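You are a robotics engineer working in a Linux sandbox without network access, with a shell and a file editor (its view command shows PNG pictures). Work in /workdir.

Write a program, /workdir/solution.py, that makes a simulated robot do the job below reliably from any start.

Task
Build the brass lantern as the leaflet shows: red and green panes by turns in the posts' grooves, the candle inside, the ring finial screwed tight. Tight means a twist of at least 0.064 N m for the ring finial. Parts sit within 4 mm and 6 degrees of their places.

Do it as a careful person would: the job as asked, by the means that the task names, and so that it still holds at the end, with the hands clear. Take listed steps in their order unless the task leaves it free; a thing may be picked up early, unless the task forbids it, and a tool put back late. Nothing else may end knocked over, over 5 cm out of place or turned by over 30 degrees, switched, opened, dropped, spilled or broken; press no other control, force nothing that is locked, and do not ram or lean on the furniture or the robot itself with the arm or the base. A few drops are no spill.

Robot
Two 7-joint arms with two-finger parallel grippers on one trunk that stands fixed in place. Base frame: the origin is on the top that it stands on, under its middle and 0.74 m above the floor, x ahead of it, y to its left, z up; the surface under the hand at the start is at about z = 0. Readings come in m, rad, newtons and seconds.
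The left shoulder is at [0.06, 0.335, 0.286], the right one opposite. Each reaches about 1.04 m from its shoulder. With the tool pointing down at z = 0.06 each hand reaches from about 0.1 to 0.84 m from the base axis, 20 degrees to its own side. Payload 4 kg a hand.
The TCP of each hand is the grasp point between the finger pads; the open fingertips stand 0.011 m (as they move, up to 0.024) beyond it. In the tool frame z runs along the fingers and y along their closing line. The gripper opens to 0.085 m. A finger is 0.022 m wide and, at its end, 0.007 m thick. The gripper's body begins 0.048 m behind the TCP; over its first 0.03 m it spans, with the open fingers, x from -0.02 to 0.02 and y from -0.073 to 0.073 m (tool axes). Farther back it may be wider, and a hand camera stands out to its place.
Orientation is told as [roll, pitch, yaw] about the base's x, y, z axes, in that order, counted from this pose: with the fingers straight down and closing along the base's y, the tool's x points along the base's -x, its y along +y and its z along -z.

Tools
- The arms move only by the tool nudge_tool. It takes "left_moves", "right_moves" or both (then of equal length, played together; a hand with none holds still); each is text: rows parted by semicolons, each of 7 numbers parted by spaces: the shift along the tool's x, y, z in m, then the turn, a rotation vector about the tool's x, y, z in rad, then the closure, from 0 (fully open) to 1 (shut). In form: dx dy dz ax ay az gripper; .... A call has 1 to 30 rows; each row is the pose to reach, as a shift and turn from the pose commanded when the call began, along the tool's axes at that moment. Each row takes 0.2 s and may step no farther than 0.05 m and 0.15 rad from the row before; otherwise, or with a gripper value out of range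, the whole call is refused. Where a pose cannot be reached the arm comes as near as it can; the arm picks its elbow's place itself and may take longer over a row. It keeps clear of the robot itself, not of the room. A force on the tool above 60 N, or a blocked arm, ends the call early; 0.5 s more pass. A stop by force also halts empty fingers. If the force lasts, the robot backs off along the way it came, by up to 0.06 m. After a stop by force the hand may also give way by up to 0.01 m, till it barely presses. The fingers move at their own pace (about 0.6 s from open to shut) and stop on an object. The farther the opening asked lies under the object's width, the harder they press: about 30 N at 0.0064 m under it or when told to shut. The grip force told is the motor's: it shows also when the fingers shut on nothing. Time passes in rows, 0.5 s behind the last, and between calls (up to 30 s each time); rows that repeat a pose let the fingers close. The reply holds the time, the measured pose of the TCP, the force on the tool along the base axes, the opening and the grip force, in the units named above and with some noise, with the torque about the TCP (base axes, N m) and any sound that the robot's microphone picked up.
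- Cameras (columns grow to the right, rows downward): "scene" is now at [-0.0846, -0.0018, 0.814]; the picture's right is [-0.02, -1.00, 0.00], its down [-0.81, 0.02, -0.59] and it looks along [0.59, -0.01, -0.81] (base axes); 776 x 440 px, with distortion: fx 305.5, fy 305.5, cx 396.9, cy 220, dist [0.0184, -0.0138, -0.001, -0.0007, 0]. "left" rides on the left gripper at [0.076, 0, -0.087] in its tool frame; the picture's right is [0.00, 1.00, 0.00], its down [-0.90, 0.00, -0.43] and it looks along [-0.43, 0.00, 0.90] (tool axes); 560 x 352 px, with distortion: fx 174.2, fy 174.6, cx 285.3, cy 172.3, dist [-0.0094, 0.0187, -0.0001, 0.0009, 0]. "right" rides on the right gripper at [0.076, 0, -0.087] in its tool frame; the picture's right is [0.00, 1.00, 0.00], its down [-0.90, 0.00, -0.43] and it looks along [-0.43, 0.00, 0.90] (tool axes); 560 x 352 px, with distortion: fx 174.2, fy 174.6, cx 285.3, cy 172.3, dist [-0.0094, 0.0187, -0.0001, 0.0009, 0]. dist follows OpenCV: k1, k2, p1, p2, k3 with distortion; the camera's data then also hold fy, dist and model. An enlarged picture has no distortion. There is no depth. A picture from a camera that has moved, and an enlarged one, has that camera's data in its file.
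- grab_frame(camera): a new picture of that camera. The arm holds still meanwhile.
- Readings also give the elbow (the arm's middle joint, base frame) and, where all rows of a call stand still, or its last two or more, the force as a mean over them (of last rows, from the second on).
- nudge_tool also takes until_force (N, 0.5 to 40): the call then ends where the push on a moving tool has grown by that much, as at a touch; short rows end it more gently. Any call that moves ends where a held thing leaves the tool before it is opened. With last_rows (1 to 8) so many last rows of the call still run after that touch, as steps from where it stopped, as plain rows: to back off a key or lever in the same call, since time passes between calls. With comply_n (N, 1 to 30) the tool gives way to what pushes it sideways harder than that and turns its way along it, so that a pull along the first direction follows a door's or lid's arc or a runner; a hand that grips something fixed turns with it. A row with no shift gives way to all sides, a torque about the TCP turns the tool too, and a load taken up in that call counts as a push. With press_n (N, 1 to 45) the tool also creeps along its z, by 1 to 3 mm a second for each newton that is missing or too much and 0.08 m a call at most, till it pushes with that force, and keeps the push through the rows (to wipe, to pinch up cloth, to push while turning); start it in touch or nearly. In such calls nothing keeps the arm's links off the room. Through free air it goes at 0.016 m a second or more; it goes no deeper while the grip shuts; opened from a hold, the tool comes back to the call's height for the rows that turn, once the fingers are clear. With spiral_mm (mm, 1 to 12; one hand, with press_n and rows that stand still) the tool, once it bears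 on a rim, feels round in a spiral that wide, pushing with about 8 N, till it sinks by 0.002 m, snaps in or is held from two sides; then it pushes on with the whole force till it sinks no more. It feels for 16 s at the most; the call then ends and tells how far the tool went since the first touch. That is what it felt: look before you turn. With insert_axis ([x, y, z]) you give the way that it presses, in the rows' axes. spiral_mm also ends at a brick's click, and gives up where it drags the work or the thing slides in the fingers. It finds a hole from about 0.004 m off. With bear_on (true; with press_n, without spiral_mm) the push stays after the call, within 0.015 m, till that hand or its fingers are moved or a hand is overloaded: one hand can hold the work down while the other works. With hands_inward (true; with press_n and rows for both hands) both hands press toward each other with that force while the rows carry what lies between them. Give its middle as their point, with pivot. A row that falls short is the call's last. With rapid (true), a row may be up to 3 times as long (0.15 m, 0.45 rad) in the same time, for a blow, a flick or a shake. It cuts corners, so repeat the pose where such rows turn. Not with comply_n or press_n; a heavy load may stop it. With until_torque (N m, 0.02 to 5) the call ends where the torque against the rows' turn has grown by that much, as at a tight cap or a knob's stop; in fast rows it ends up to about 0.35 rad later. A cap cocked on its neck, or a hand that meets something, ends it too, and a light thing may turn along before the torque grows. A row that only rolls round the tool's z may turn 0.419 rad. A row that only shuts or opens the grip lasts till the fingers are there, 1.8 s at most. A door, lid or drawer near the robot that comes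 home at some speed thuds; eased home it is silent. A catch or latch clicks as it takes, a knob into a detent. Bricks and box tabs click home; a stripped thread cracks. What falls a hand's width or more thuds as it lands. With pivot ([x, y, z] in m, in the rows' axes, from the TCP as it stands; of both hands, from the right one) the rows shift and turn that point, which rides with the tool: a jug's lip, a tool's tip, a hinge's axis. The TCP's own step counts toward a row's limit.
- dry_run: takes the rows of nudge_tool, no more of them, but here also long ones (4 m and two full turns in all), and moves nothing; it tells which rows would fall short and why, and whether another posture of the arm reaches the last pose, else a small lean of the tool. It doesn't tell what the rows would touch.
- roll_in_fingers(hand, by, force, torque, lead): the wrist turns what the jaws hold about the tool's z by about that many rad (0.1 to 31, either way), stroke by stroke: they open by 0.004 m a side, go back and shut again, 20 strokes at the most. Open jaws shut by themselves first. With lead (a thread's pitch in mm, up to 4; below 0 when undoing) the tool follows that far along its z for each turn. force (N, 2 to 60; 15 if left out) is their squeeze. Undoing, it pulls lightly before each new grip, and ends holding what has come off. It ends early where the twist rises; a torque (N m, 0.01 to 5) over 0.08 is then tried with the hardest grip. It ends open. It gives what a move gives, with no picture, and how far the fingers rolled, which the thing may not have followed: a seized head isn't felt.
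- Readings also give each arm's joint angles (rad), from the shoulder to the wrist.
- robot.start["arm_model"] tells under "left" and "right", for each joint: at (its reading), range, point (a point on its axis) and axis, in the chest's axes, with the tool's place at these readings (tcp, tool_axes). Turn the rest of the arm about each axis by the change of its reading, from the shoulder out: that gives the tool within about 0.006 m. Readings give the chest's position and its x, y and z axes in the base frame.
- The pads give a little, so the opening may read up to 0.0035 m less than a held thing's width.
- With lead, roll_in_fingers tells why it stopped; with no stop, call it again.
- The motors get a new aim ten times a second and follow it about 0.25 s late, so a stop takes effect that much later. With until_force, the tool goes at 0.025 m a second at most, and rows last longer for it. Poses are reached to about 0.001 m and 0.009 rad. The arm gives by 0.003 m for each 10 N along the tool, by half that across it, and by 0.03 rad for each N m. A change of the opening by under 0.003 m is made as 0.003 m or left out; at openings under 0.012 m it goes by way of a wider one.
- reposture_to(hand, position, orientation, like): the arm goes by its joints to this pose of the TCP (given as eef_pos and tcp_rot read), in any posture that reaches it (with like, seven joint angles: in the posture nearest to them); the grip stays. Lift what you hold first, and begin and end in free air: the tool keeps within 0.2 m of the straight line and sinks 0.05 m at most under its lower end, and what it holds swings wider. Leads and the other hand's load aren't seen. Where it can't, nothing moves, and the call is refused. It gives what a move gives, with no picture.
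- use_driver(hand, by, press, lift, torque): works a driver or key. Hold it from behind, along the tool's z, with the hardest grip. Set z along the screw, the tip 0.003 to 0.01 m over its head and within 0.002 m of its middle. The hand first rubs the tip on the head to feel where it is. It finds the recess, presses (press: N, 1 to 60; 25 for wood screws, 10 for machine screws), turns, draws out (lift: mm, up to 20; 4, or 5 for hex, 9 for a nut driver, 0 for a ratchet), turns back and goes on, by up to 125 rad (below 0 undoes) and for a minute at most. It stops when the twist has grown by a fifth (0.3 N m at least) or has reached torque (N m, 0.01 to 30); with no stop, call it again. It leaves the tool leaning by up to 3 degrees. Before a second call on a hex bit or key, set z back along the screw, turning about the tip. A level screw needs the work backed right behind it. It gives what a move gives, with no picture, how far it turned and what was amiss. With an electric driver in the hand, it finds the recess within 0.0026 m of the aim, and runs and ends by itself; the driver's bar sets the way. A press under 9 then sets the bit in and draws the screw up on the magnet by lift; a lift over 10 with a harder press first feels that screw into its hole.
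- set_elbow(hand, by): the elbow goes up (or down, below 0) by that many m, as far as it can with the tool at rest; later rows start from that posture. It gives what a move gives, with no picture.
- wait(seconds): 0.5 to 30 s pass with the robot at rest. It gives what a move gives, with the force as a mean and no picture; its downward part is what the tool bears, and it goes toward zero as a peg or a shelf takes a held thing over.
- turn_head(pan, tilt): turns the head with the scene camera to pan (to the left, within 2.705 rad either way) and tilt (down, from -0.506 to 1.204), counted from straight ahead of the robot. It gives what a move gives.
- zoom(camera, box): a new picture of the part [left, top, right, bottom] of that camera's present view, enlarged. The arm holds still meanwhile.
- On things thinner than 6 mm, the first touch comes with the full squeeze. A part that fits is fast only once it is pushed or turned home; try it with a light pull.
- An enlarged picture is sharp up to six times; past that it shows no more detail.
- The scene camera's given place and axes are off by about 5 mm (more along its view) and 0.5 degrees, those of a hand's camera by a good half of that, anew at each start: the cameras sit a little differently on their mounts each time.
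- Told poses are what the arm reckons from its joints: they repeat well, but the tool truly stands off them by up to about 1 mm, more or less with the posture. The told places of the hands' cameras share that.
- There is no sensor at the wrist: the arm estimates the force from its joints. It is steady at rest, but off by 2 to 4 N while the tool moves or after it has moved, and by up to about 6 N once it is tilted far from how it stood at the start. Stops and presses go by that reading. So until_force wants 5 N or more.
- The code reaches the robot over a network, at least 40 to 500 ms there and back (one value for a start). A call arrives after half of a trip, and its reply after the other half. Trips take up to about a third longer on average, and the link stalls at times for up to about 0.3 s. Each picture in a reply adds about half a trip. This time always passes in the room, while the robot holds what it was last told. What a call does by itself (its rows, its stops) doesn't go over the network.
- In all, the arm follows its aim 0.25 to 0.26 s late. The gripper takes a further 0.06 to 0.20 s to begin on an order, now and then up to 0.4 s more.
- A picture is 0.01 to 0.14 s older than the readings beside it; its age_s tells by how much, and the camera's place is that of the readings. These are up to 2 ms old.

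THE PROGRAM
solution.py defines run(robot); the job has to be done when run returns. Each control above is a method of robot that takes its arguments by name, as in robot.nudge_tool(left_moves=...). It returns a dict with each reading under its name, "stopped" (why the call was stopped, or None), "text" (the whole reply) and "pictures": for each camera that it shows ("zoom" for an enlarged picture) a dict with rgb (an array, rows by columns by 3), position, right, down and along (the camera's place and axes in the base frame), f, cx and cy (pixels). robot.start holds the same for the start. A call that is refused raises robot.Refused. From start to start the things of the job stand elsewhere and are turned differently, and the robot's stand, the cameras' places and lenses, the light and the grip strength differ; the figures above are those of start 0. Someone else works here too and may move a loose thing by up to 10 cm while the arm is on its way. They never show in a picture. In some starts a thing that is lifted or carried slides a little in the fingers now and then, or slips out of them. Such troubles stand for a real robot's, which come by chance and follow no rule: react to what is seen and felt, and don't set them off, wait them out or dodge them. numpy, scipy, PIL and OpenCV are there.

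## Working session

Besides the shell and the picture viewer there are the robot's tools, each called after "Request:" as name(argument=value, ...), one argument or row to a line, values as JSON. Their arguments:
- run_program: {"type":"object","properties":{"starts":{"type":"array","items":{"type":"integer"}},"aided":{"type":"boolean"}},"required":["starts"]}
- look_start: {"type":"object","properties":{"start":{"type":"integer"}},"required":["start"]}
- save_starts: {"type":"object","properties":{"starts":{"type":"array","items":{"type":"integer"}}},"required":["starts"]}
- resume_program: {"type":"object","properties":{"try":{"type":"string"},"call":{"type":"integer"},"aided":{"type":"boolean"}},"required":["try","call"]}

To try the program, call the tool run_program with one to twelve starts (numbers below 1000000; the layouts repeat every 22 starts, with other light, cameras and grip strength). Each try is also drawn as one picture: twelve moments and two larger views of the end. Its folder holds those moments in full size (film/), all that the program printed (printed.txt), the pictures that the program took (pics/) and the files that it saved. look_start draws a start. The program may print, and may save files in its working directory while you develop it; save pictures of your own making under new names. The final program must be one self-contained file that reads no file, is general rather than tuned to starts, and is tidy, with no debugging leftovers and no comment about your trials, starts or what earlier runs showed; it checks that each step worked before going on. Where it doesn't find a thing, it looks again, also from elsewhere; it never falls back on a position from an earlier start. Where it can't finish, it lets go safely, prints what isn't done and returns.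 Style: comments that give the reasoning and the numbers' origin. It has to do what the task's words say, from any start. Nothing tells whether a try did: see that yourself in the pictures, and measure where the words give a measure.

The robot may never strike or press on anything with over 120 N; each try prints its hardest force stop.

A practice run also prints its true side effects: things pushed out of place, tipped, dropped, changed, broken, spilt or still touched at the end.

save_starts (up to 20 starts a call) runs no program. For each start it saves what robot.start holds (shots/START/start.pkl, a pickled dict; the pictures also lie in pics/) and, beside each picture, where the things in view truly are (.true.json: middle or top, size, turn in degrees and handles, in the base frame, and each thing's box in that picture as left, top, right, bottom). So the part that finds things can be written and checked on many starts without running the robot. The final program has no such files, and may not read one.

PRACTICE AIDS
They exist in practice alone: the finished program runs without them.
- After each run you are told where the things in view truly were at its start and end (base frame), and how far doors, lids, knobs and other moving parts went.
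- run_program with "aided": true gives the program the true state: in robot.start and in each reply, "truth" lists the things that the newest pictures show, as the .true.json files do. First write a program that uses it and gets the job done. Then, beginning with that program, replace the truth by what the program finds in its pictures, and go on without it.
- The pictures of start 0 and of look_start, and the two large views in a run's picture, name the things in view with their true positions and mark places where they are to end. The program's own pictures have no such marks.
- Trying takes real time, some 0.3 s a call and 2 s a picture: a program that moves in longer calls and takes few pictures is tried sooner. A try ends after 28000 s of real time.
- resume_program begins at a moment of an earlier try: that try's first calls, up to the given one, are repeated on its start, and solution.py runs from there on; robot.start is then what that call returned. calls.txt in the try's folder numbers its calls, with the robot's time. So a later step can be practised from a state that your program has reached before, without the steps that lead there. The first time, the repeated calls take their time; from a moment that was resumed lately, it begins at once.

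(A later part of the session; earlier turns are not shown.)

Request:
run_program(
  starts=[0],
  aided=true,
)

```text
start 0: the program ran to its end; ended at 8 s after 8 calls; force stops 0; side effects: none; picture: runs/003_start0/film.png
truly, at the start (base frame, m): lantern base middle [0.514, 0.006, 0.013], turned 30.0 degrees; grooved post middle [0.451, -0.26, 0.067], turned 0.0 degrees; grooved post middle [0.451, -0.207, 0.067], turned 0.0 degrees; grooved post middle [0.45, -0.154, 0.067], turned 0.0 degrees; grooved post middle [0.507, -0.26, 0.067], turned 0.0 degrees; grooved post middle [0.507, -0.207, 0.067], turned 0.0 degrees; grooved post middle [0.506, -0.154, 0.067], turned 0.0 degrees; red pane middle [0.61, 0.181, 0.058], turned 85.0 degrees; green pane middle [0.54, 0.187, 0.058], turned 85.0 degrees; red pane middle [0.575, 0.184, 0.058], turned 85.0 degrees; green pane middle [0.471, 0.193, 0.058], turned 85.0 degrees; red pane middle [0.436, 0.196, 0.058], turned 85.0 degrees; green pane middle [0.506, 0.19, 0.058], turned 85.0 degrees; candle cup middle [0.553, -0.425, 0.014], turned 164.0 degrees; lantern candle middle [0.629, -0.242, 0.039], turned 143.0 degrees; lantern crown middle [0.427, 0.352, 0.021], turned -157.0 degrees
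truly, at the end (base frame, m): lantern base middle [0.514, 0.006, 0.013], turned 30.0 degrees; grooved post middle [0.451, -0.26, 0.067], turned 0.0 degrees; grooved post middle [0.451, -0.207, 0.067], turned 0.0 degrees; grooved post middle [0.45, -0.154, 0.067], turned 0.0 degrees; grooved post middle [0.507, -0.26, 0.067], turned 0.0 degrees; grooved post middle [0.507, -0.207, 0.067], turned 0.0 degrees; grooved post middle [0.506, -0.154, 0.067], turned 0.0 degrees; red pane middle [0.61, 0.181, 0.058], turned 85.0 degrees; green pane middle [0.54, 0.187, 0.058], turned 85.0 degrees; red pane middle [0.575, 0.184, 0.058], turned 85.0 degrees; green pane middle [0.471, 0.193, 0.058], turned 85.0 degrees; red pane middle [0.436, 0.196, 0.058], turned 85.0 degrees; green pane middle [0.506, 0.19, 0.058], turned 85.0 degrees; candle cup middle [0.553, -0.425, 0.014], turned 164.0 degrees; lantern candle middle [0.629, -0.242, 0.039], turned 143.0 degrees; lantern crown middle [0.427, 0.352, 0.021], turned -157.0 degrees
nt angles: [-0.744, 0.67, -1.489, 1.6, 0.674, 1.496, 2.361]
right_elbow: [0.241, -0.5119, 0.619]
left joints allow a turn about the tool's z of: [0.873, -5.411]
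chest position: [-0.0, 0.0001, 0.2858]
chest axes: [[1.0, 0.0, 0.0], [0.0, 1.0, 0.0], [0.0, 0.0, 1.0]]
head pan, tilt: [-0.024, 0.941] ['stopped', 'text', 'clock', 'left_eef_pos', 'left_tcp_rot', 'left_ft_force', 'left_ft_torque', 'left_grip_width', 'left_grip_force', 'left_joint angles', 'left_elbow', 'left hand out of reach, approached as far as the arm can', 'right_eef_pos', 'right_tcp_rot', 'right_ft_force', 'right_ft_torque', 'right_grip_width', 'right_grip_force', 'right_joint angles', 'right_elbow', "left joints allow a turn about the tool's z of", 'chest position', 'chest axes', 'head pan, tilt', 'truth', 'pictures'] [] 5.565613031387329
clock: 2.7
left_eef_pos: [0.4214, 0.0545, 0.2972]
left_tcp_rot: [-0.01, 0.71, -0.004]
left_ft_force: [0.7, 1.1, 3.1]
left_ft_torque: [-0.25, -0.06, 0.15]
left_grip_width: 0.0852
left_grip_force: 0.0
left_joint angles: [0.25, 0.902, -0.578, 0.827, -0.033, 2.047, 2.374]
left_elbow: [0.38, 0.2551, 0.5491]
left hand out of reach, approached as far as the arm can: row 1 (row 1: joint 6 at its end (1 is at the shoulder); short by 0.021 m and 0.122 rad)
right_eef_pos: [0.4608, -0.2874, 0.2902]
right_tcp_rot: [-0.002, -0.002, 0.003]
right_ft_force: [0.0, -0.1, 0.2]
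right_ft_torque: [0.01, -0.02, 0.0]
right_grip_width: 0.0852
right_grip_force: 0.1
right_joint angles: [-0.744, 0.67, -1.489, 1.6, 0.674, 1.496, 2.361]
right_elbow: [0.241, -0.5119, 0.619]
left joints allow a turn about the tool's z of: [0.873, -5.411]
chest position: [-0.0, 0.0001, 0.2858]
chest axes: [[1.0, 0.0, 0.0], [0.0, 1.0, 0.0], [0.0, 0.0, 1.0]]
head pan, tilt: [-0.024, 0.941]
1.56 times; it has an f, cx and cy of its own
{'position': array([0.4213, 0.055 , 0.414 ]), 'right': array([-0.0013,  1.    , -0.008 ]), 'down': array([ 9.651e-01, -8.000e-04, -2.620e-01]), 'along': array([-0.262 , -0.0081, -0.9651]), 'f': 272.1, 'cx': 288.2, 'cy': 266.1, 'age_s': 0.051, 'rgb': (350, 560, 3)}
2.94 times; it has an f, cx and cy of its own
{'position': array([0.4213, 0.055 , 0.414 ]), 'right': array([-0.0014,  1.    , -0.008 ]), 'down': array([ 9.651e-01, -7.000e-04, -2.620e-01]), 'along': array([-0.262 , -0.0081, -0.9651]), 'f': 512.0, 'cx': 413.5, 'cy': 444.7, 'age_s': 0.046, 'rgb': (350, 560, 3)}
2.19 times; it has an f, cx and cy of its own
4.92 times; it has an f, cx and cy of its own
27.606063842773438
```

```bash
cd /workdir; ls -R runs/003_start0; cat runs/003_start0/calls.txt | cut -c1-200; head -5 runs/003_start0/printed.txt; tail -3 runs/003_start0/printed.txt
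```

```text
runs/003_start0:
calls.txt
film
film.png
pics
printed.txt
solution.py

runs/003_start0/film:
00_0s.png
01_0s.png
02_0s.png
03_6s.png
04_6s.png
05_6s.png
06_6s.png
07_6s.png
08_6s.png
09_8s.png
10_8s.png
11_8s.png

runs/003_start0/pics:
000_left.json
000_left.png
000_right.json
000_right.png
000_scene.json
000_scene.png
003_zoom.json
003_zoom.png
004_zoom.json
004_zoom.png
008_zoom.json
008_zoom.png
009_zoom.json
009_zoom.png
1 1.8 s nudge_tool
2 2.7 s nudge_tool
3 2.8 s zoom
4 3.1 s zoom
5 5.8 s nudge_tool
6 7.1 s nudge_tool
7 7.3 s zoom
8 7.5 s zoom
['Refused', 'start']
clock: 1.8
left_eef_pos: [0.4206, 0.0557, 0.2974]
left_tcp_rot: [0.002, 0.709, -0.004]
left_ft_force: [0.0, 2.6, 1.9]
2.19 times; it has an f, cx and cy of its own
4.92 times; it has an f, cx and cy of its own
27.606063842773438
```

View /workdir/runs/003_start0/film.png

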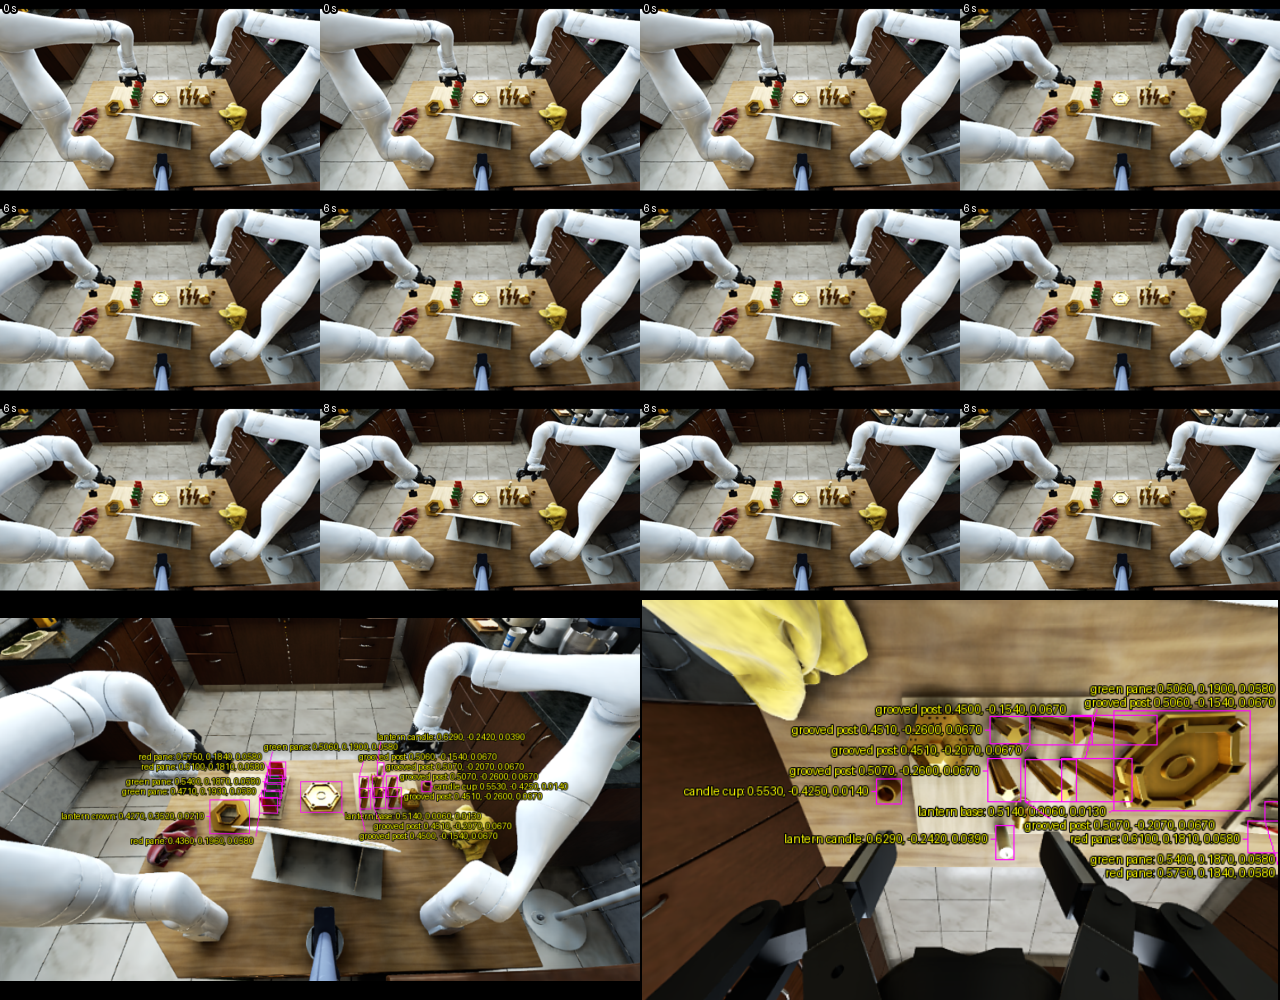

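```bash
cd /workdir; cat > dev/mont.py <<'EOF'
import sys,cv2,numpy as np
out=sys.argv[1]; cols=int(sys.argv[2]); fs=sys.argv[3:]
ims=[cv2.imread(f) for f in fs]
for i,f in zip(ims,fs): cv2.putText(i,f.split('/')[-1][:-4],(3,14),0,0.5,(0,255,255),1)
h=max(i.shape[0] for i in ims); w=max(i.shape[1] for i in ims)
ims=[cv2.copyMakeBorder(i,0,h-i.shape[0],0,w-i.shape[1],0) for i in ims]
while len(ims)%cols: ims.append(np.zeros_like(ims[0]))
cv2.imwrite(out,np.vstack([np.hstack(ims[i:i+cols]) for i in range(0,len(ims),cols)]))
EOF
python3 dev/mont.py view/a.png 2 runs/003_start0/pics/*zoom.png; grep -n "left_eef_pos\|left_tcp_rot\|reach" runs/003_start0/printed.txt | cut -c1-300
```

```text
3:left_eef_pos: [0.4206, 0.0557, 0.2974]
4:left_tcp_rot: [0.002, 0.709, -0.004]
11:left hand out of reach, approached as far as the arm can: row 6 (row 6: joint 6 at its end (1 is at the shoulder); short by 0.006 m and 0.035 rad)
23:head pan, tilt: [-0.024, 0.941] ['stopped', 'text', 'clock', 'left_eef_pos', 'left_tcp_rot', 'left_ft_force', 'left_ft_torque', 'left_grip_width', 'left_grip_force', 'left_joint angles', 'left_elbow', 'left hand out of reach, approached as far as the arm can', 'right_eef_pos', 'right_tcp_rot', 'r
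25:left_eef_pos: [0.4214, 0.0545, 0.2972]
26:left_tcp_rot: [-0.01, 0.71, -0.004]
33:left hand out of reach, approached as far as the arm can: row 1 (row 1: joint 6 at its end (1 is at the shoulder); short by 0.021 m and 0.122 rad)
```

View /workdir/view/a.png

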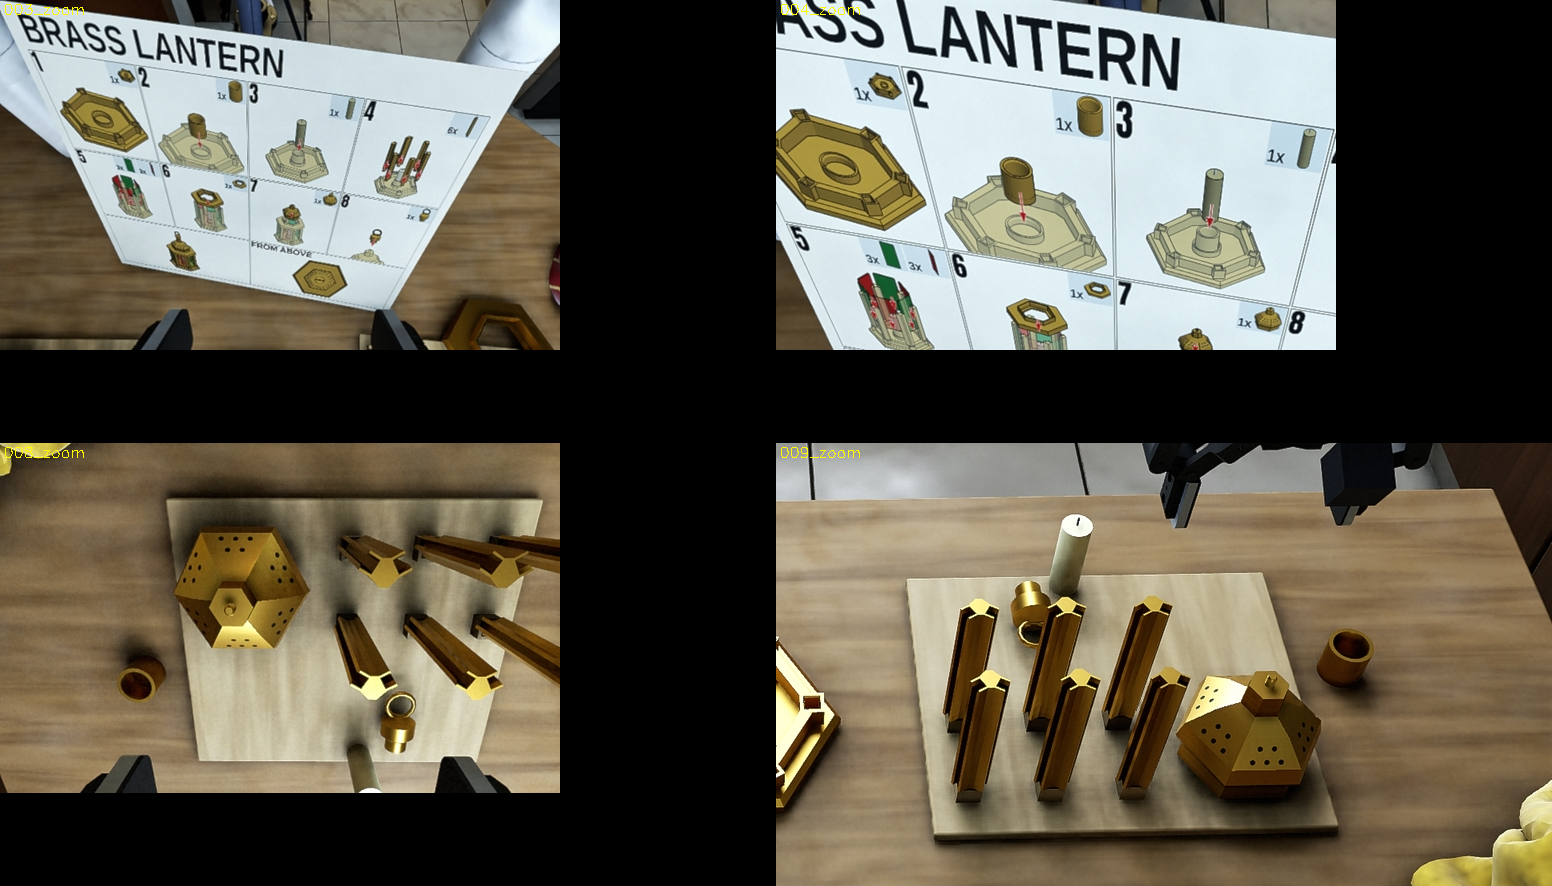

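```bash
cd /workdir; cat > dev/lib0.py <<'EOF'
import numpy as np, cv2, time, pickle
from scipy.spatial.transform import Rotation as Rot
R0=np.diag([-1.,1.,-1.])
def rpy(r,p,y): return Rot.from_euler('xyz',[r,p,y]).as_matrix()@R0
def Rz(a): return Rot.from_rotvec([0,0,a]).as_matrix()
class Arm:
    def __init__(s,robot,name):
        s.robot=robot; s.name=name; s.read(robot.start); s.sync(); s.grip=1-min(s.width,0.085)/0.085
        s.cam0=None
        if name in robot.start.get('pictures',{}):
            c=robot.start['pictures'][name]
        else: c=robot.grab_frame(camera=name)['pictures'][name]
        s.cam0=c
        s.cR=s.rot.T@np.array([c['right'],c['down'],c['along']]).T; s.cp=s.rot.T@(c['position']-s.pos)
    def read(s,r):
        n=s.name; s.pos=np.array(r[n+'_eef_pos']); s.rot=rpy(*r[n+'_tcp_rot']); s.width=r[n+'_grip_width']; s.force=np.array(r[n+'_ft_force']); s.q=np.array(r[n+'_joint angles'])
    def sync(s): s.p=s.pos.copy(); s.R=s.rot.copy()
    def go(s,p=None,R=None,grip=None,step=0.04,turn=0.14,hold=0,w=None,**kw):
        p=s.p if p is None else np.array(p,float); R=s.R if R is None else R
        g=s.grip if grip is None else grip
        d=s.R.T@(p-s.p); w=Rot.from_matrix(s.R.T@R).as_rotvec()
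        n=max(1,int(np.ceil(max(np.linalg.norm(d)/step,np.linalg.norm(w)/turn))))
        rows=[list(d*k/n)+list(w*k/n)+[g] for k in range(1,n+1)]
        rows+= [rows[-1]]*hold
        txt=';'.join(' '.join('%.5f'%v for v in r) for r in rows)
        r=s.robot.nudge_tool(**{s.name+'_moves':txt},**kw)
        s.read(r); s.grip=g
        short=[k for k in r if 'out of reach' in k]
        if r['stopped'] or short: print('stopped',r['stopped'],[r[k] for k in short]); s.sync()
        else: s.p=p; s.R=R
        print(s.name,'t',r['clock'],'cmd',np.round(p,4),'err mm',np.round((s.pos-p)*1000,1),'rot',np.round(Rot.from_matrix(s.rot@R.T).as_rotvec(),3),'F',s.force,'w',s.width,'q',s.q)
        return r
    def shot(s,X,mag=6,tag=''):
        c=s.cam0; C=s.pos+s.rot@s.cp; v=(s.rot@s.cR).T@(np.array(X)-C)
        u=c['cx']+c['f']*v[0]/v[2]; w=c['cy']+c['f']*v[1]/v[2]
        hw,hh=280/mag,176/mag
        u=np.clip(u,hw,560-hw); w=np.clip(w,hh,352-hh)
        r=s.robot.zoom(camera=s.name,box=[int(round(u-hw)),int(round(w-hh)),int(round(u+hw)),int(round(w+hh))])
        p=r['pictures']['zoom']; p=dict(p); p['tcp']=np.array(r[s.name+'_eef_pos']); p['rot']=rpy(*r[s.name+'_tcp_rot']); p['hand']=s.name; p['truth']=r.get('truth')
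        SH[tag]=p
        return p
    def view(s,X,dist,yaw,pitch=0.0,roll=0):
        # camera at distance dist from X, optical axis through X
        R=Rz(yaw)@rpy(roll,pitch,0)
        C=np.array(X)-dist*(R@s.cR)[:,2]
        return s.go(C-R@s.cp,R,hold=1)
SH={}
def dump(): pickle.dump(SH,open('shots.pkl','wb'))
EOF
cat dev/lib0.py > solution.py; cat >> solution.py <<'EOF'
def run(robot):
    L=Arm(robot,'left'); Rr=Arm(robot,'right')
    print(L.cp,L.cR,Rr.cp,Rr.cR)
    L.go([0.45,0.10,0.27],rpy(0,0,1.5))
    L.go([0.36,0.0,0.27],rpy(0,0,2.97),hold=1)
    c=L.cam0
    robot.grab_frame(camera='left')
    for i,b in enumerate([[150,100,290,188],[280,100,420,188],[180,160,300,236],[280,160,400,236],[200,210,380,323]]):
        robot.zoom(camera='left',box=b)
    L.go([0.45,0.10,0.27],rpy(0,0,1.5))
    L.go([0.45,0.20,0.30],rpy(0,0,0))
    B=[0.514,0.006,0.02]
    L.view(B,0.22,0,0.44); L.shot(B,1.9,'base_top')
    for k in range(6):
        a=np.radians(30+60*k); 
        if k in(0,2,4): L.shot(np.array(B)+0.063*np.array([np.cos(a),np.sin(a),0]),6,f'base_top_s{k}')
    L.view(B,0.20,0,-0.2); L.shot(B,2,'base_obl')
    L.shot(np.array(B)+[0.03,0.03,0],4,'base_obl2')
    C=[0.427,0.352,0.03]
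    L.go([0.5,0.1,0.25],rpy(0,0,0))
    L.view(C,0.22,0,0.44); L.shot(C,2,'crown_top')
    L.view(C,0.20,0.8,-0.3); L.shot(C,2,'crown_obl')
    L.go(L.p+[0,0,0.1])
    P=[0.52,0.19,0.06]
    L.view(P,0.25,0,0.44); L.shot(P,2,'panes_top')
    L.view(P,0.25,1.3,-0.4); L.shot(P,2,'panes_obl')
    dump()
EOF
```

```text
(no output)
```

Request:
run_program(
  starts=[0],
  aided=true,
)

```text
start 0: the program crashed; ended at 16 s after 12 calls; force stops 0; side effects: none; picture: runs/004_start0/film.png
truly, at the start (base frame, m): lantern base middle [0.514, 0.006, 0.013], turned 30.0 degrees; grooved post middle [0.451, -0.26, 0.067], turned 0.0 degrees; grooved post middle [0.451, -0.207, 0.067], turned 0.0 degrees; grooved post middle [0.45, -0.154, 0.067], turned 0.0 degrees; grooved post middle [0.507, -0.26, 0.067], turned 0.0 degrees; grooved post middle [0.507, -0.207, 0.067], turned 0.0 degrees; grooved post middle [0.506, -0.154, 0.067], turned 0.0 degrees; red pane middle [0.61, 0.181, 0.058], turned 85.0 degrees; green pane middle [0.54, 0.187, 0.058], turned 85.0 degrees; red pane middle [0.575, 0.184, 0.058], turned 85.0 degrees; green pane middle [0.471, 0.193, 0.058], turned 85.0 degrees; red pane middle [0.436, 0.196, 0.058], turned 85.0 degrees; green pane middle [0.506, 0.19, 0.058], turned 85.0 degrees; candle cup middle [0.553, -0.425, 0.014], turned 164.0 degrees; lantern candle middle [0.629, -0.242, 0.039], turned 143.0 degrees; lantern crown middle [0.427, 0.352, 0.021], turned -157.0 degrees
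truly, at the end (base frame, m): lantern base middle [0.514, 0.006, 0.013], turned 30.0 degrees; grooved post middle [0.451, -0.26, 0.067], turned 0.0 degrees; grooved post middle [0.451, -0.207, 0.067], turned 0.0 degrees; grooved post middle [0.45, -0.154, 0.067], turned 0.0 degrees; grooved post middle [0.507, -0.26, 0.067], turned 0.0 degrees; grooved post middle [0.507, -0.207, 0.067], turned 0.0 degrees; grooved post middle [0.506, -0.154, 0.067], turned 0.0 degrees; red pane middle [0.61, 0.181, 0.058], turned 85.0 degrees; green pane middle [0.54, 0.187, 0.058], turned 85.0 degrees; red pane middle [0.575, 0.184, 0.058], turned 85.0 degrees; green pane middle [0.471, 0.193, 0.058], turned 85.0 degrees; red pane middle [0.436, 0.196, 0.058], turned 85.0 degrees; green pane middle [0.506, 0.19, 0.058], turned 85.0 degrees; candle cup middle [0.553, -0.425, 0.014], turned 164.0 degrees; lantern candle middle [0.629, -0.242, 0.039], turned 143.0 degrees; lantern crown middle [0.427, 0.352, 0.021], turned -157.0 degrees
[ 0.07482485 -0.0002247  -0.08765045] [[-2.70359460e-03 -9.02762196e-01 -4.30195337e-01]
 [ 1.00000159e+00 -2.33960350e-03 -1.30552419e-03]
 [ 2.05405852e-04 -4.30200877e-01  9.02761390e-01]] [ 7.72256066e-02 -9.71093026e-05 -8.72546059e-02] [[-7.96598336e-04 -9.02762445e-01 -4.30093621e-01]
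 [ 1.00000110e+00 -8.62090395e-04 -1.26372534e-04]
 [-2.98404871e-04 -4.30094473e-01  9.02764050e-01]]
left t 2.8 cmd [0.45 0.1  0.27] err mm [-0.1 -1.  -0.2] rot [ 0.003 -0.002  0.001] F [1.1 1.7 0.2] w 0.0852 q [ 0.29   0.403 -0.361  1.501  0.15   1.264  0.972]
left t 5.9 cmd [0.36 0.   0.27] err mm [-0.3 -0.2 -0.1] rot [0. 0. 0.] F [ 0.5 -0.5  1. ] w 0.0852 q [ 0.749  0.365 -0.117  1.532  0.045  1.248 -0.702]
left t 10.4 cmd [0.45 0.1  0.27] err mm [0.  0.1 0. ] rot [-0.002  0.002 -0.003] F [1.1 0.3 0.9] w 0.0852 q [ 0.276  0.405 -0.372  1.501  0.148  1.265  0.979]
left t 13.3 cmd [0.45 0.2  0.3 ] err mm [-0.2  0.1  0.5] rot [-0.001  0.001 -0.005] F [2.  0.2 0.1] w 0.0852 q [-0.182  0.333 -0.688  1.559  0.215  1.328  2.616]
left t 15.8 cmd [0.5433 0.0065 0.1288] err mm [-0.6 -0.8 -0.7] rot [0.003 0.003 0.001] F [0.4 0.5 2. ] w 0.0852 q [ 0.361  1.206 -0.56   0.552  0.257  1.815  2.478]
Traceback (most recent call last):
  File "solution.py", line 61, in run
    L.view(B,0.22,0,0.44); L.shot(B,1.9,'base_top')
                           ~~~~~~^^^^^^^^^^^^^^^^^^
  File "solution.py", line 39, in shot
    p=r['pictures']['zoom']; p=dict(p); p['tcp']=np.array(r[s.name+'_eef_pos']); p['rot']=rpy(*r[s.name+'_tcp_rot']); p['hand']=s.name; p['truth']=r.get('truth')
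                                                          ~^^^^^^^^^^^^^^^^^^^
KeyError: 'left_eef_pos'
```

```bash
cd /workdir; python3 -c "
import pickle,numpy as np
exec(open('dev/lib0.py').read())
np.set_printoptions(precision=4,suppress=True,linewidth=200)
for s in range(0,20,2):
    d=pickle.load(open(f'shots/{s}/start.pkl','rb'))
    for h in ('left','right'):
        c=d['pictures'][h]; R=rpy(*d[h+'_tcp_rot']); p=np.array(d[h+'_eef_pos'])
        m=d['arm_model'][h]; R2=np.array(m['tool_axes']).T; p2=np.array(m['tcp'])+d['chest position']
        print(s,h,R.T@(c['position']-p),R2.T@(c['position']-p2),R2.T@c['along'],R2.T@c['right'],c['f'],c['fy'],c['cx'],c['cy'])
"
python3 - <<'EOF'
s=open('/workdir/dev/lib0.py').read()
s=s.replace("p['tcp']=np.array(r[s.name+'_eef_pos']); p['rot']=rpy(*r[s.name+'_tcp_rot']);","p['tcp']=s.pos; p['rot']=s.rot;")
open('/workdir/dev/lib0.py','w').write(s)
t=open('/workdir/solution.py').read()
t=t[t.index('def run(robot)'):]
a=t.index("    L.go([0.45,0.10,0.27]"); b=t.index("    B=[")
t=t[:a]+t[b:]
open('/workdir/solution.py','w').write(s+t)
EOF
python3 dev/mont.py view/a.png 3 runs/004_start0/pics/00[3-9]*.png
```

```text
0 left [ 0.0748 -0.0002 -0.0877] [ 0.0751 -0.0001 -0.0876] [-0.4305 -0.0009  0.9026] [-0.002   1.      0.0001] 174.2 174.6 285.3 172.3
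0 right [ 0.0772 -0.0001 -0.0873] [ 0.0772  0.0001 -0.0873] [-0.4299 -0.0011  0.9029] [-0.002   1.      0.0002] 174.2 174.6 285.3 172.3
2 left [ 0.0775  0.0005 -0.0876] [ 0.0776  0.0008 -0.0876] [-0.4294  0.0001  0.9031] [-0.0005  1.     -0.0003] 174.2 174.6 285.3 172.3
2 right [ 0.0752 -0.0005 -0.0874] [ 0.0752 -0.0006 -0.0872] [-0.4291 -0.0001  0.9033] [-0.0005  1.     -0.0002] 174.2 174.6 285.3 172.3
4 left [ 0.076   0.0015 -0.0878] [ 0.0762  0.0016 -0.0879] [-0.4315 -0.0005  0.9021] [0.0004 1.     0.0008] 174.2 174.6 285.3 172.3
4 right [ 0.0765 -0.0007 -0.087 ] [ 0.0766 -0.001  -0.0874] [-0.4312 -0.001   0.9022] [0.0001 1.     0.001 ] 174.2 174.6 285.3 172.3
6 left [ 0.0779  0.0006 -0.088 ] [ 0.0781  0.0007 -0.088 ] [-0.4295  0.0002  0.903 ] [0.002  1.     0.0007] 174.2 174.6 285.3 172.3
6 right [ 0.0748 -0.0006 -0.0876] [ 0.0748 -0.0006 -0.0877] [-0.4297  0.0002  0.903 ] [0.0019 1.     0.0008] 174.2 174.6 285.3 172.3
8 left [ 0.0774 -0.0005 -0.0877] [ 0.0775 -0.0005 -0.0877] [-0.4303  0.002   0.9027] [ 0.0018  1.     -0.0013] 174.2 174.6 285.3 172.3
8 right [ 0.0753  0.0011 -0.0874] [ 0.0753  0.001  -0.0875] [-0.4306  0.0019  0.9026] [ 0.0021  1.     -0.0011] 174.2 174.6 285.3 172.3
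10 left [ 0.076  -0.0017 -0.0881] [ 0.0759 -0.0017 -0.0882] [-0.4311 -0.0002  0.9022] [-0.0006  1.     -0.0001] 174.2 174.6 285.3 172.3
10 right [ 0.0763  0.0019 -0.0877] [ 0.0764  0.0017 -0.0876] [-0.4312 -0.      0.9023] [-0.0006  1.     -0.0002] 174.2 174.6 285.3 172.3
12 left [ 0.075   0.0007 -0.0878] [ 0.0753  0.0007 -0.0877] [-0.4286  0.0014  0.9034] [-0.0003  1.     -0.0016] 174.2 174.6 285.3 172.3
12 right [ 0.0773 -0.0008 -0.0872] [ 0.0771 -0.0005 -0.0874] [-0.4285  0.0011  0.9036] [-0.0006  1.     -0.0014] 174.2 174.6 285.3 172.3
14 left [ 0.0755  0.0016 -0.0884] [ 0.0755  0.0017 -0.0883] [-0.4305  0.001   0.9026] [ 0.0004  1.     -0.0008] 174.2 174.6 285.3 172.3
14 right [ 0.077  -0.0014 -0.0875] [ 0.077  -0.0015 -0.0875] [-0.4305  0.0008  0.9026] [ 0.0006  1.     -0.0007] 174.2 174.6 285.3 172.3
16 left [ 0.0767 -0.0008 -0.0874] [ 0.0766 -0.0011 -0.0876] [-0.4301 -0.001   0.9028] [-0.0006  1.      0.0008] 174.2 174.6 285.3 172.3
16 right [ 0.0761  0.0011 -0.0875] [ 0.0761  0.0009 -0.0874] [-0.43   -0.001   0.9028] [-0.0008  1.      0.0007] 174.2 174.6 285.3 172.3
18 left [ 0.0752 -0.001  -0.0878] [ 0.075  -0.0007 -0.0879] [-0.4308 -0.      0.9023] [0.0001 1.     0.0001] 174.2 174.6 285.3 172.3
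18 right [ 0.0773  0.0008 -0.0879] [ 0.077   0.001  -0.0879] [-0.431   0.0003  0.9022] [ 0.0003  1.     -0.0003] 174.2 174.6 285.3 172.3
```

Request:
run_program(
  starts=[0],
  aided=true,
)

```text
start 0: the program ran to its end; ended at 20 s after 18 calls; force stops 0; side effects: none; picture: runs/005_start0/film.png
truly, at the start (base frame, m): lantern base middle [0.514, 0.006, 0.013], turned 30.0 degrees; grooved post middle [0.451, -0.26, 0.067], turned 0.0 degrees; grooved post middle [0.451, -0.207, 0.067], turned 0.0 degrees; grooved post middle [0.45, -0.154, 0.067], turned 0.0 degrees; grooved post middle [0.507, -0.26, 0.067], turned 0.0 degrees; grooved post middle [0.507, -0.207, 0.067], turned 0.0 degrees; grooved post middle [0.506, -0.154, 0.067], turned 0.0 degrees; red pane middle [0.61, 0.181, 0.058], turned 85.0 degrees; green pane middle [0.54, 0.187, 0.058], turned 85.0 degrees; red pane middle [0.575, 0.184, 0.058], turned 85.0 degrees; green pane middle [0.471, 0.193, 0.058], turned 85.0 degrees; red pane middle [0.436, 0.196, 0.058], turned 85.0 degrees; green pane middle [0.506, 0.19, 0.058], turned 85.0 degrees; candle cup middle [0.553, -0.425, 0.014], turned 164.0 degrees; lantern candle middle [0.629, -0.242, 0.039], turned 143.0 degrees; lantern crown middle [0.427, 0.352, 0.021], turned -157.0 degrees
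truly, at the end (base frame, m): lantern base middle [0.514, 0.006, 0.013], turned 30.0 degrees; grooved post middle [0.451, -0.26, 0.067], turned 0.0 degrees; grooved post middle [0.451, -0.207, 0.067], turned 0.0 degrees; grooved post middle [0.45, -0.154, 0.067], turned 0.0 degrees; grooved post middle [0.507, -0.26, 0.067], turned 0.0 degrees; grooved post middle [0.507, -0.207, 0.067], turned 0.0 degrees; grooved post middle [0.506, -0.154, 0.067], turned 0.0 degrees; red pane middle [0.61, 0.181, 0.058], turned 85.0 degrees; green pane middle [0.54, 0.187, 0.058], turned 85.0 degrees; red pane middle [0.575, 0.184, 0.058], turned 85.0 degrees; green pane middle [0.471, 0.193, 0.058], turned 85.0 degrees; red pane middle [0.436, 0.196, 0.058], turned 85.0 degrees; green pane middle [0.506, 0.19, 0.058], turned 85.0 degrees; candle cup middle [0.553, -0.425, 0.014], turned 164.0 degrees; lantern candle middle [0.629, -0.242, 0.039], turned 143.0 degrees; lantern crown middle [0.427, 0.352, 0.021], turned -157.0 degrees
[ 0.07482485 -0.0002247  -0.08765045] [[-2.70359460e-03 -9.02762196e-01 -4.30195337e-01]
 [ 1.00000159e+00 -2.33960350e-03 -1.30552419e-03]
 [ 2.05405852e-04 -4.30200877e-01  9.02761390e-01]] [ 7.72256066e-02 -9.71093026e-05 -8.72546059e-02] [[-7.96598336e-04 -9.02762445e-01 -4.30093621e-01]
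 [ 1.00000110e+00 -8.62090395e-04 -1.26372534e-04]
 [-2.98404871e-04 -4.30094473e-01  9.02764050e-01]]
left t 2.2 cmd [0.5433 0.0065 0.1288] err mm [-0.2 -0.3 -0.8] rot [0.002 0.    0.001] F [-1.   0.  -0.5] w 0.0852 q [ 0.354  1.208 -0.588  0.557  0.281  1.813  2.47 ]
left t 5.2 cmd [0.4846 0.0065 0.1088] err mm [-0.4  0.   0.3] rot [-0.002 -0.002  0.002] F [ 0.6  0.7 -1.2] w 0.0852 q [ 0.436  0.698 -0.464  1.651  0.627  0.796  1.923]
left t 7.5 cmd [0.5  0.1  0.25] err mm [-0.3  0.3  0.4] rot [-0.004  0.     0.   ] F [ 0.5  0.6 -0.1] w 0.0852 q [ 0.093  0.574 -0.656  1.382  0.349  1.3    2.379]
left t 9.8 cmd [0.4563 0.3525 0.1388] err mm [ 0.2  0.7 -0.6] rot [ 0.001  0.001 -0.   ] F [0.2 0.7 0.7] w 0.0852 q [-0.37   0.798 -0.578  1.473  0.342  1.436  2.864]
left t 12.6 cmd [0.4001 0.325  0.1154] err mm [-0.2 -0.1  0.2] rot [-0.003  0.001  0.   ] F [ 1.6 -0.1 -1.1] w 0.0852 q [0.29  0.316 0.059 2.314 0.6   0.424 1.567]
left t 14.3 cmd [0.4001 0.325  0.2154] err mm [ 0.  -0.3 -0.2] rot [-0.004  0.    -0.001] F [ 1.3  0.7 -1.2] w 0.0852 q [ 0.188  0.091 -0.058  2.143  0.37   0.787  1.848]
left t 16.8 cmd [0.5492 0.1906 0.1988] err mm [-0.2 -0.9 -0.6] rot [-0.002  0.002 -0.001] F [0.3 2.  1.2] w 0.0852 q [ 0.099  0.927 -0.323  0.881  0.11   1.782  2.791]
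left t 20.1 cmd [0.497  0.1093 0.1744] err mm [ 0.1 -0.1  0.2] rot [-0.003 -0.004  0.001] F [ 0.9 -0.7 -1. ] w 0.0852 q [0.784 0.651 0.155 1.459 0.295 1.203 1.056]
```

View /workdir/view/a.png

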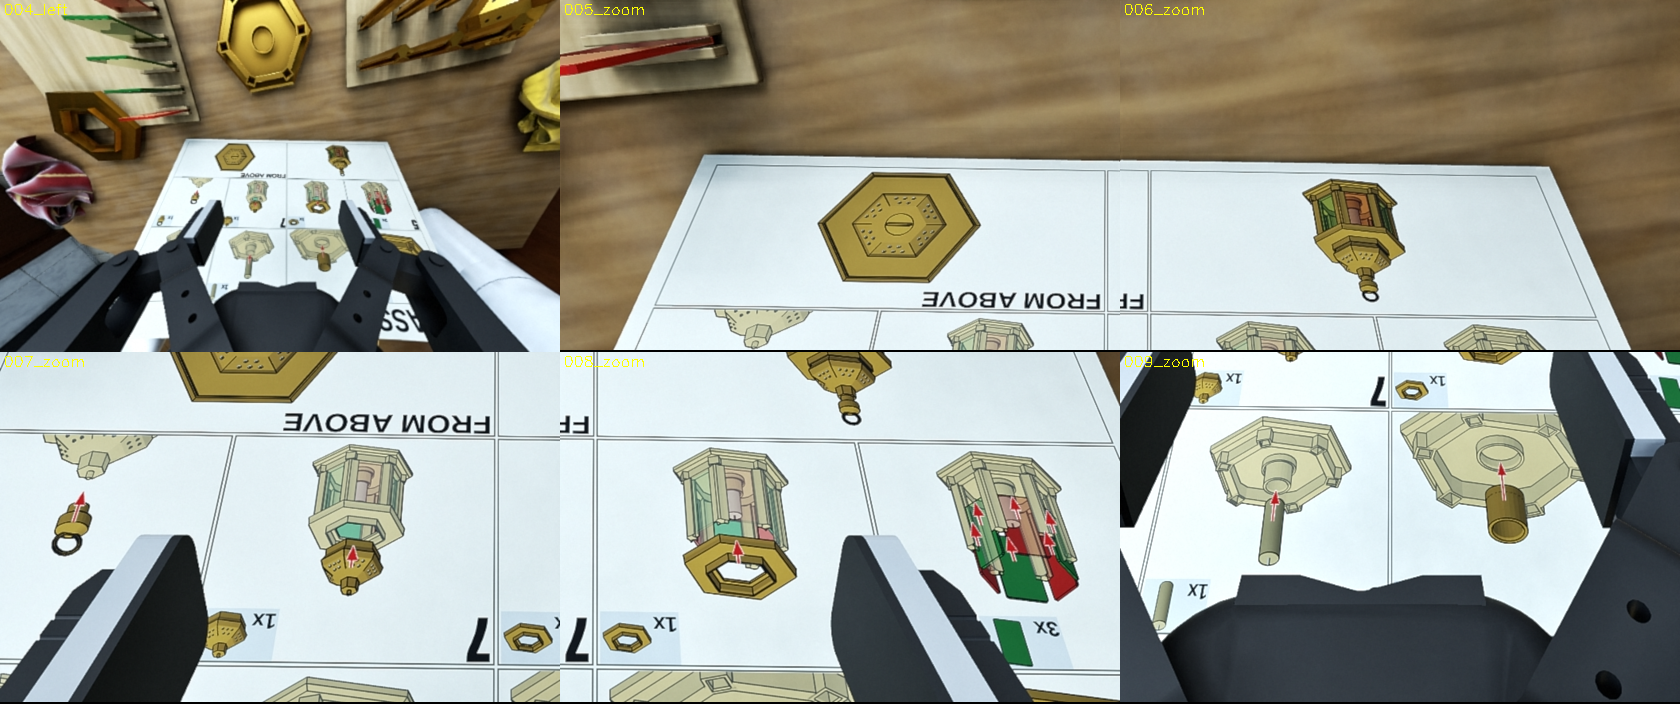

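```bash
cd /workdir; ls runs/005_start0/; python3 dev/mont.py view/a.png 3 $(ls runs/005_start0/pics/*zoom.png | head -9)
```

```text
calls.txt
film
film.png
pics
printed.txt
shots.pkl
solution.py
```

View /workdir/view/a.png

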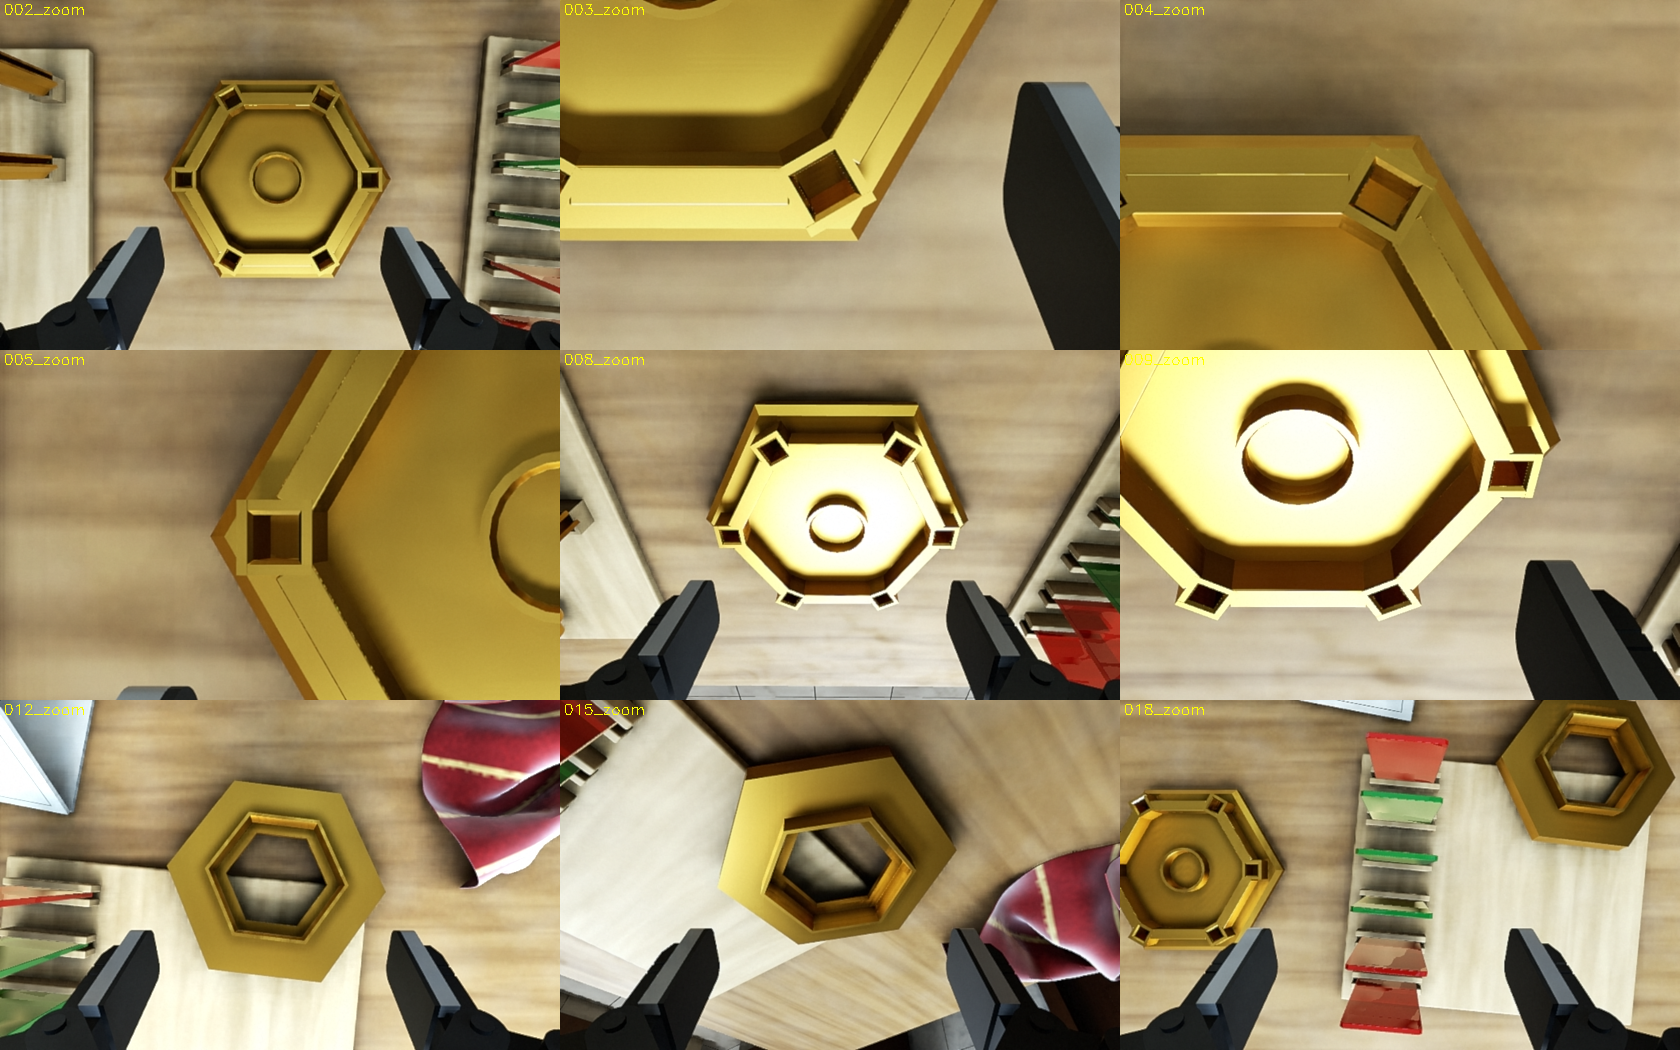

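```bash
cd /workdir; cat dev/lib0.py > solution.py; cat >> solution.py <<'EOF'
def run(robot):
    L=Arm(robot,'left'); R=Arm(robot,'right')
    L.go([0.40,0.35,0.30])
    P=[0.507,-0.26,0.126]
    R.view(P,0.17,0,0.44); R.shot(P,6,'post_top'); R.shot([0.451,-0.207,0.126],6,'post_top2')
    F=[0.595,-0.215,0.02]
    R.view(F,0.24,0,0.44); R.shot(F,6,'fin_top')
    X=[0.48,-0.335,0.04]
    R.view(X,0.24,0,0.44); R.shot(X,3,'roof_top'); 
    R.go([0.45,-0.42,0.25],rpy(0,0,-1.57))
    R.go([0.6,-0.42,0.25],rpy(0,0,-3.0))
    R.view(F,0.25,-3.14,-0.45); R.shot(F,6,'fin_obl'); R.shot([0.507,-0.26,0.03],6,'post_foot');  R.shot([0.507,-0.26,0.11],6,'post_head'); R.shot(X,4,'roof_obl'); R.shot([0.553,-0.425,0.014],6,'cup')
    dump()
EOF
```

```text
(no output)
```

Request:
run_program(
  starts=[0],
  aided=true,
)

```text
start 0: the program ran to its end; ended at 18 s after 16 calls; force stops 0; side effects: none; picture: runs/006_start0/film.png
truly, at the start (base frame, m): lantern base middle [0.514, 0.006, 0.013], turned 30.0 degrees; grooved post middle [0.451, -0.26, 0.067], turned 0.0 degrees; grooved post middle [0.451, -0.207, 0.067], turned 0.0 degrees; grooved post middle [0.45, -0.154, 0.067], turned 0.0 degrees; grooved post middle [0.507, -0.26, 0.067], turned 0.0 degrees; grooved post middle [0.507, -0.207, 0.067], turned 0.0 degrees; grooved post middle [0.506, -0.154, 0.067], turned 0.0 degrees; red pane middle [0.61, 0.181, 0.058], turned 85.0 degrees; green pane middle [0.54, 0.187, 0.058], turned 85.0 degrees; red pane middle [0.575, 0.184, 0.058], turned 85.0 degrees; green pane middle [0.471, 0.193, 0.058], turned 85.0 degrees; red pane middle [0.436, 0.196, 0.058], turned 85.0 degrees; green pane middle [0.506, 0.19, 0.058], turned 85.0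 degrees; candle cup middle [0.553, -0.425, 0.014], turned 164.0 degrees; lantern candle middle [0.629, -0.242, 0.039], turned 143.0 degrees; lantern crown middle [0.427, 0.352, 0.021], turned -157.0 degrees
truly, at the end (base frame, m): lantern base middle [0.514, 0.006, 0.013], turned 30.0 degrees; grooved post middle [0.451, -0.26, 0.067], turned 0.0 degrees; grooved post middle [0.451, -0.207, 0.067], turned 0.0 degrees; grooved post middle [0.45, -0.154, 0.067], turned 0.0 degrees; grooved post middle [0.507, -0.26, 0.067], turned 0.0 degrees; grooved post middle [0.507, -0.207, 0.067], turned 0.0 degrees; grooved post middle [0.506, -0.154, 0.067], turned 0.0 degrees; red pane middle [0.61, 0.181, 0.058], turned 85.0 degrees; green pane middle [0.54, 0.187, 0.058], turned 85.0 degrees; red pane middle [0.575, 0.184, 0.058], turned 85.0 degrees; green pane middle [0.471, 0.193, 0.058], turned 85.0 degrees; red pane middle [0.436, 0.196, 0.058], turned 85.0 degrees; green pane middle [0.506, 0.19, 0.058], turned 85.0 degrees; candle cup middle [0.553, -0.425, 0.014], turned 164.0 degrees; lantern candle middle [0.629, -0.242, 0.039], turned 143.0 degrees; lantern crown middle [0.427, 0.352, 0.021], turned -157.0 degrees
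left t 1.9 cmd [0.4  0.35 0.3 ] err mm [ 0.3 -0.3  0.2] rot [0. 0. 0.] F [-0.8 -0.7 -2.1] w 0.0852 q [-0.782  0.166 -0.834  1.759  0.129  1.271  3.058]
right t 3.7 cmd [ 0.5389 -0.2599  0.1842] err mm [0.2 0.3 0. ] rot [-0.003  0.002 -0.001] F [ 2.8 -1.3  0.4] w 0.0852 q [-0.279  1.107 -1.154  1.011  0.703  1.866  2.501]
right t 5.8 cmd [ 0.6266 -0.2149  0.1482] err mm [-0.5  0.5  0.4] rot [ 0.002  0.002 -0.001] F [ 0.5 -2.2 -0.3] w 0.0852 q [ 0.035  1.306 -1.035  0.361  0.817  2.053  2.751]
right t 8.0 cmd [ 0.5116 -0.3349  0.1682] err mm [-1.  -0.4  0.1] rot [ 0.002 -0.002 -0.001] F [ 1.9 -1.7 -0.5] w 0.0852 q [-0.469  1.059 -1.129  1.201  0.695  1.773  2.581]
right t 11.5 cmd [ 0.45 -0.42  0.25] err mm [-0.2 -0.3  0.2] rot [ 0.     0.    -0.003] F [ 1.4  0.2 -0.9] w 0.0852 q [-0.916  0.44  -0.977  1.703  0.387  1.208  1.41 ]
right t 14.4 cmd [ 0.6  -0.42  0.25] err mm [ 0.4 -0.2  0.1] rot [0.002 0.004 0.001] F [ 0.8 -1.1 -0.1] w 0.0852 q [-0.424  0.67  -0.504  1.164  0.307  1.384  0.099]
stopped None ['row 6 (row 6: joint 6 at its end (1 is at the shoulder); short by 0.018 m and 0.035 rad)']
right t 16.9 cmd [ 0.6825 -0.215   0.1315] err mm [-18.5 -43.3  24.7] rot [ 0.007 -0.097  0.03 ] F [ 1.6 -0.8 -1.3] w 0.0852 q [ 0.091  1.283 -0.147  0.164  0.103  2.047 -0.094]
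```

```bash
cd /workdir; python3 dev/mont.py view/a.png 3 $(ls runs/006_start0/pics/*zoom.png | head -9)
```

```text
(no output)
```

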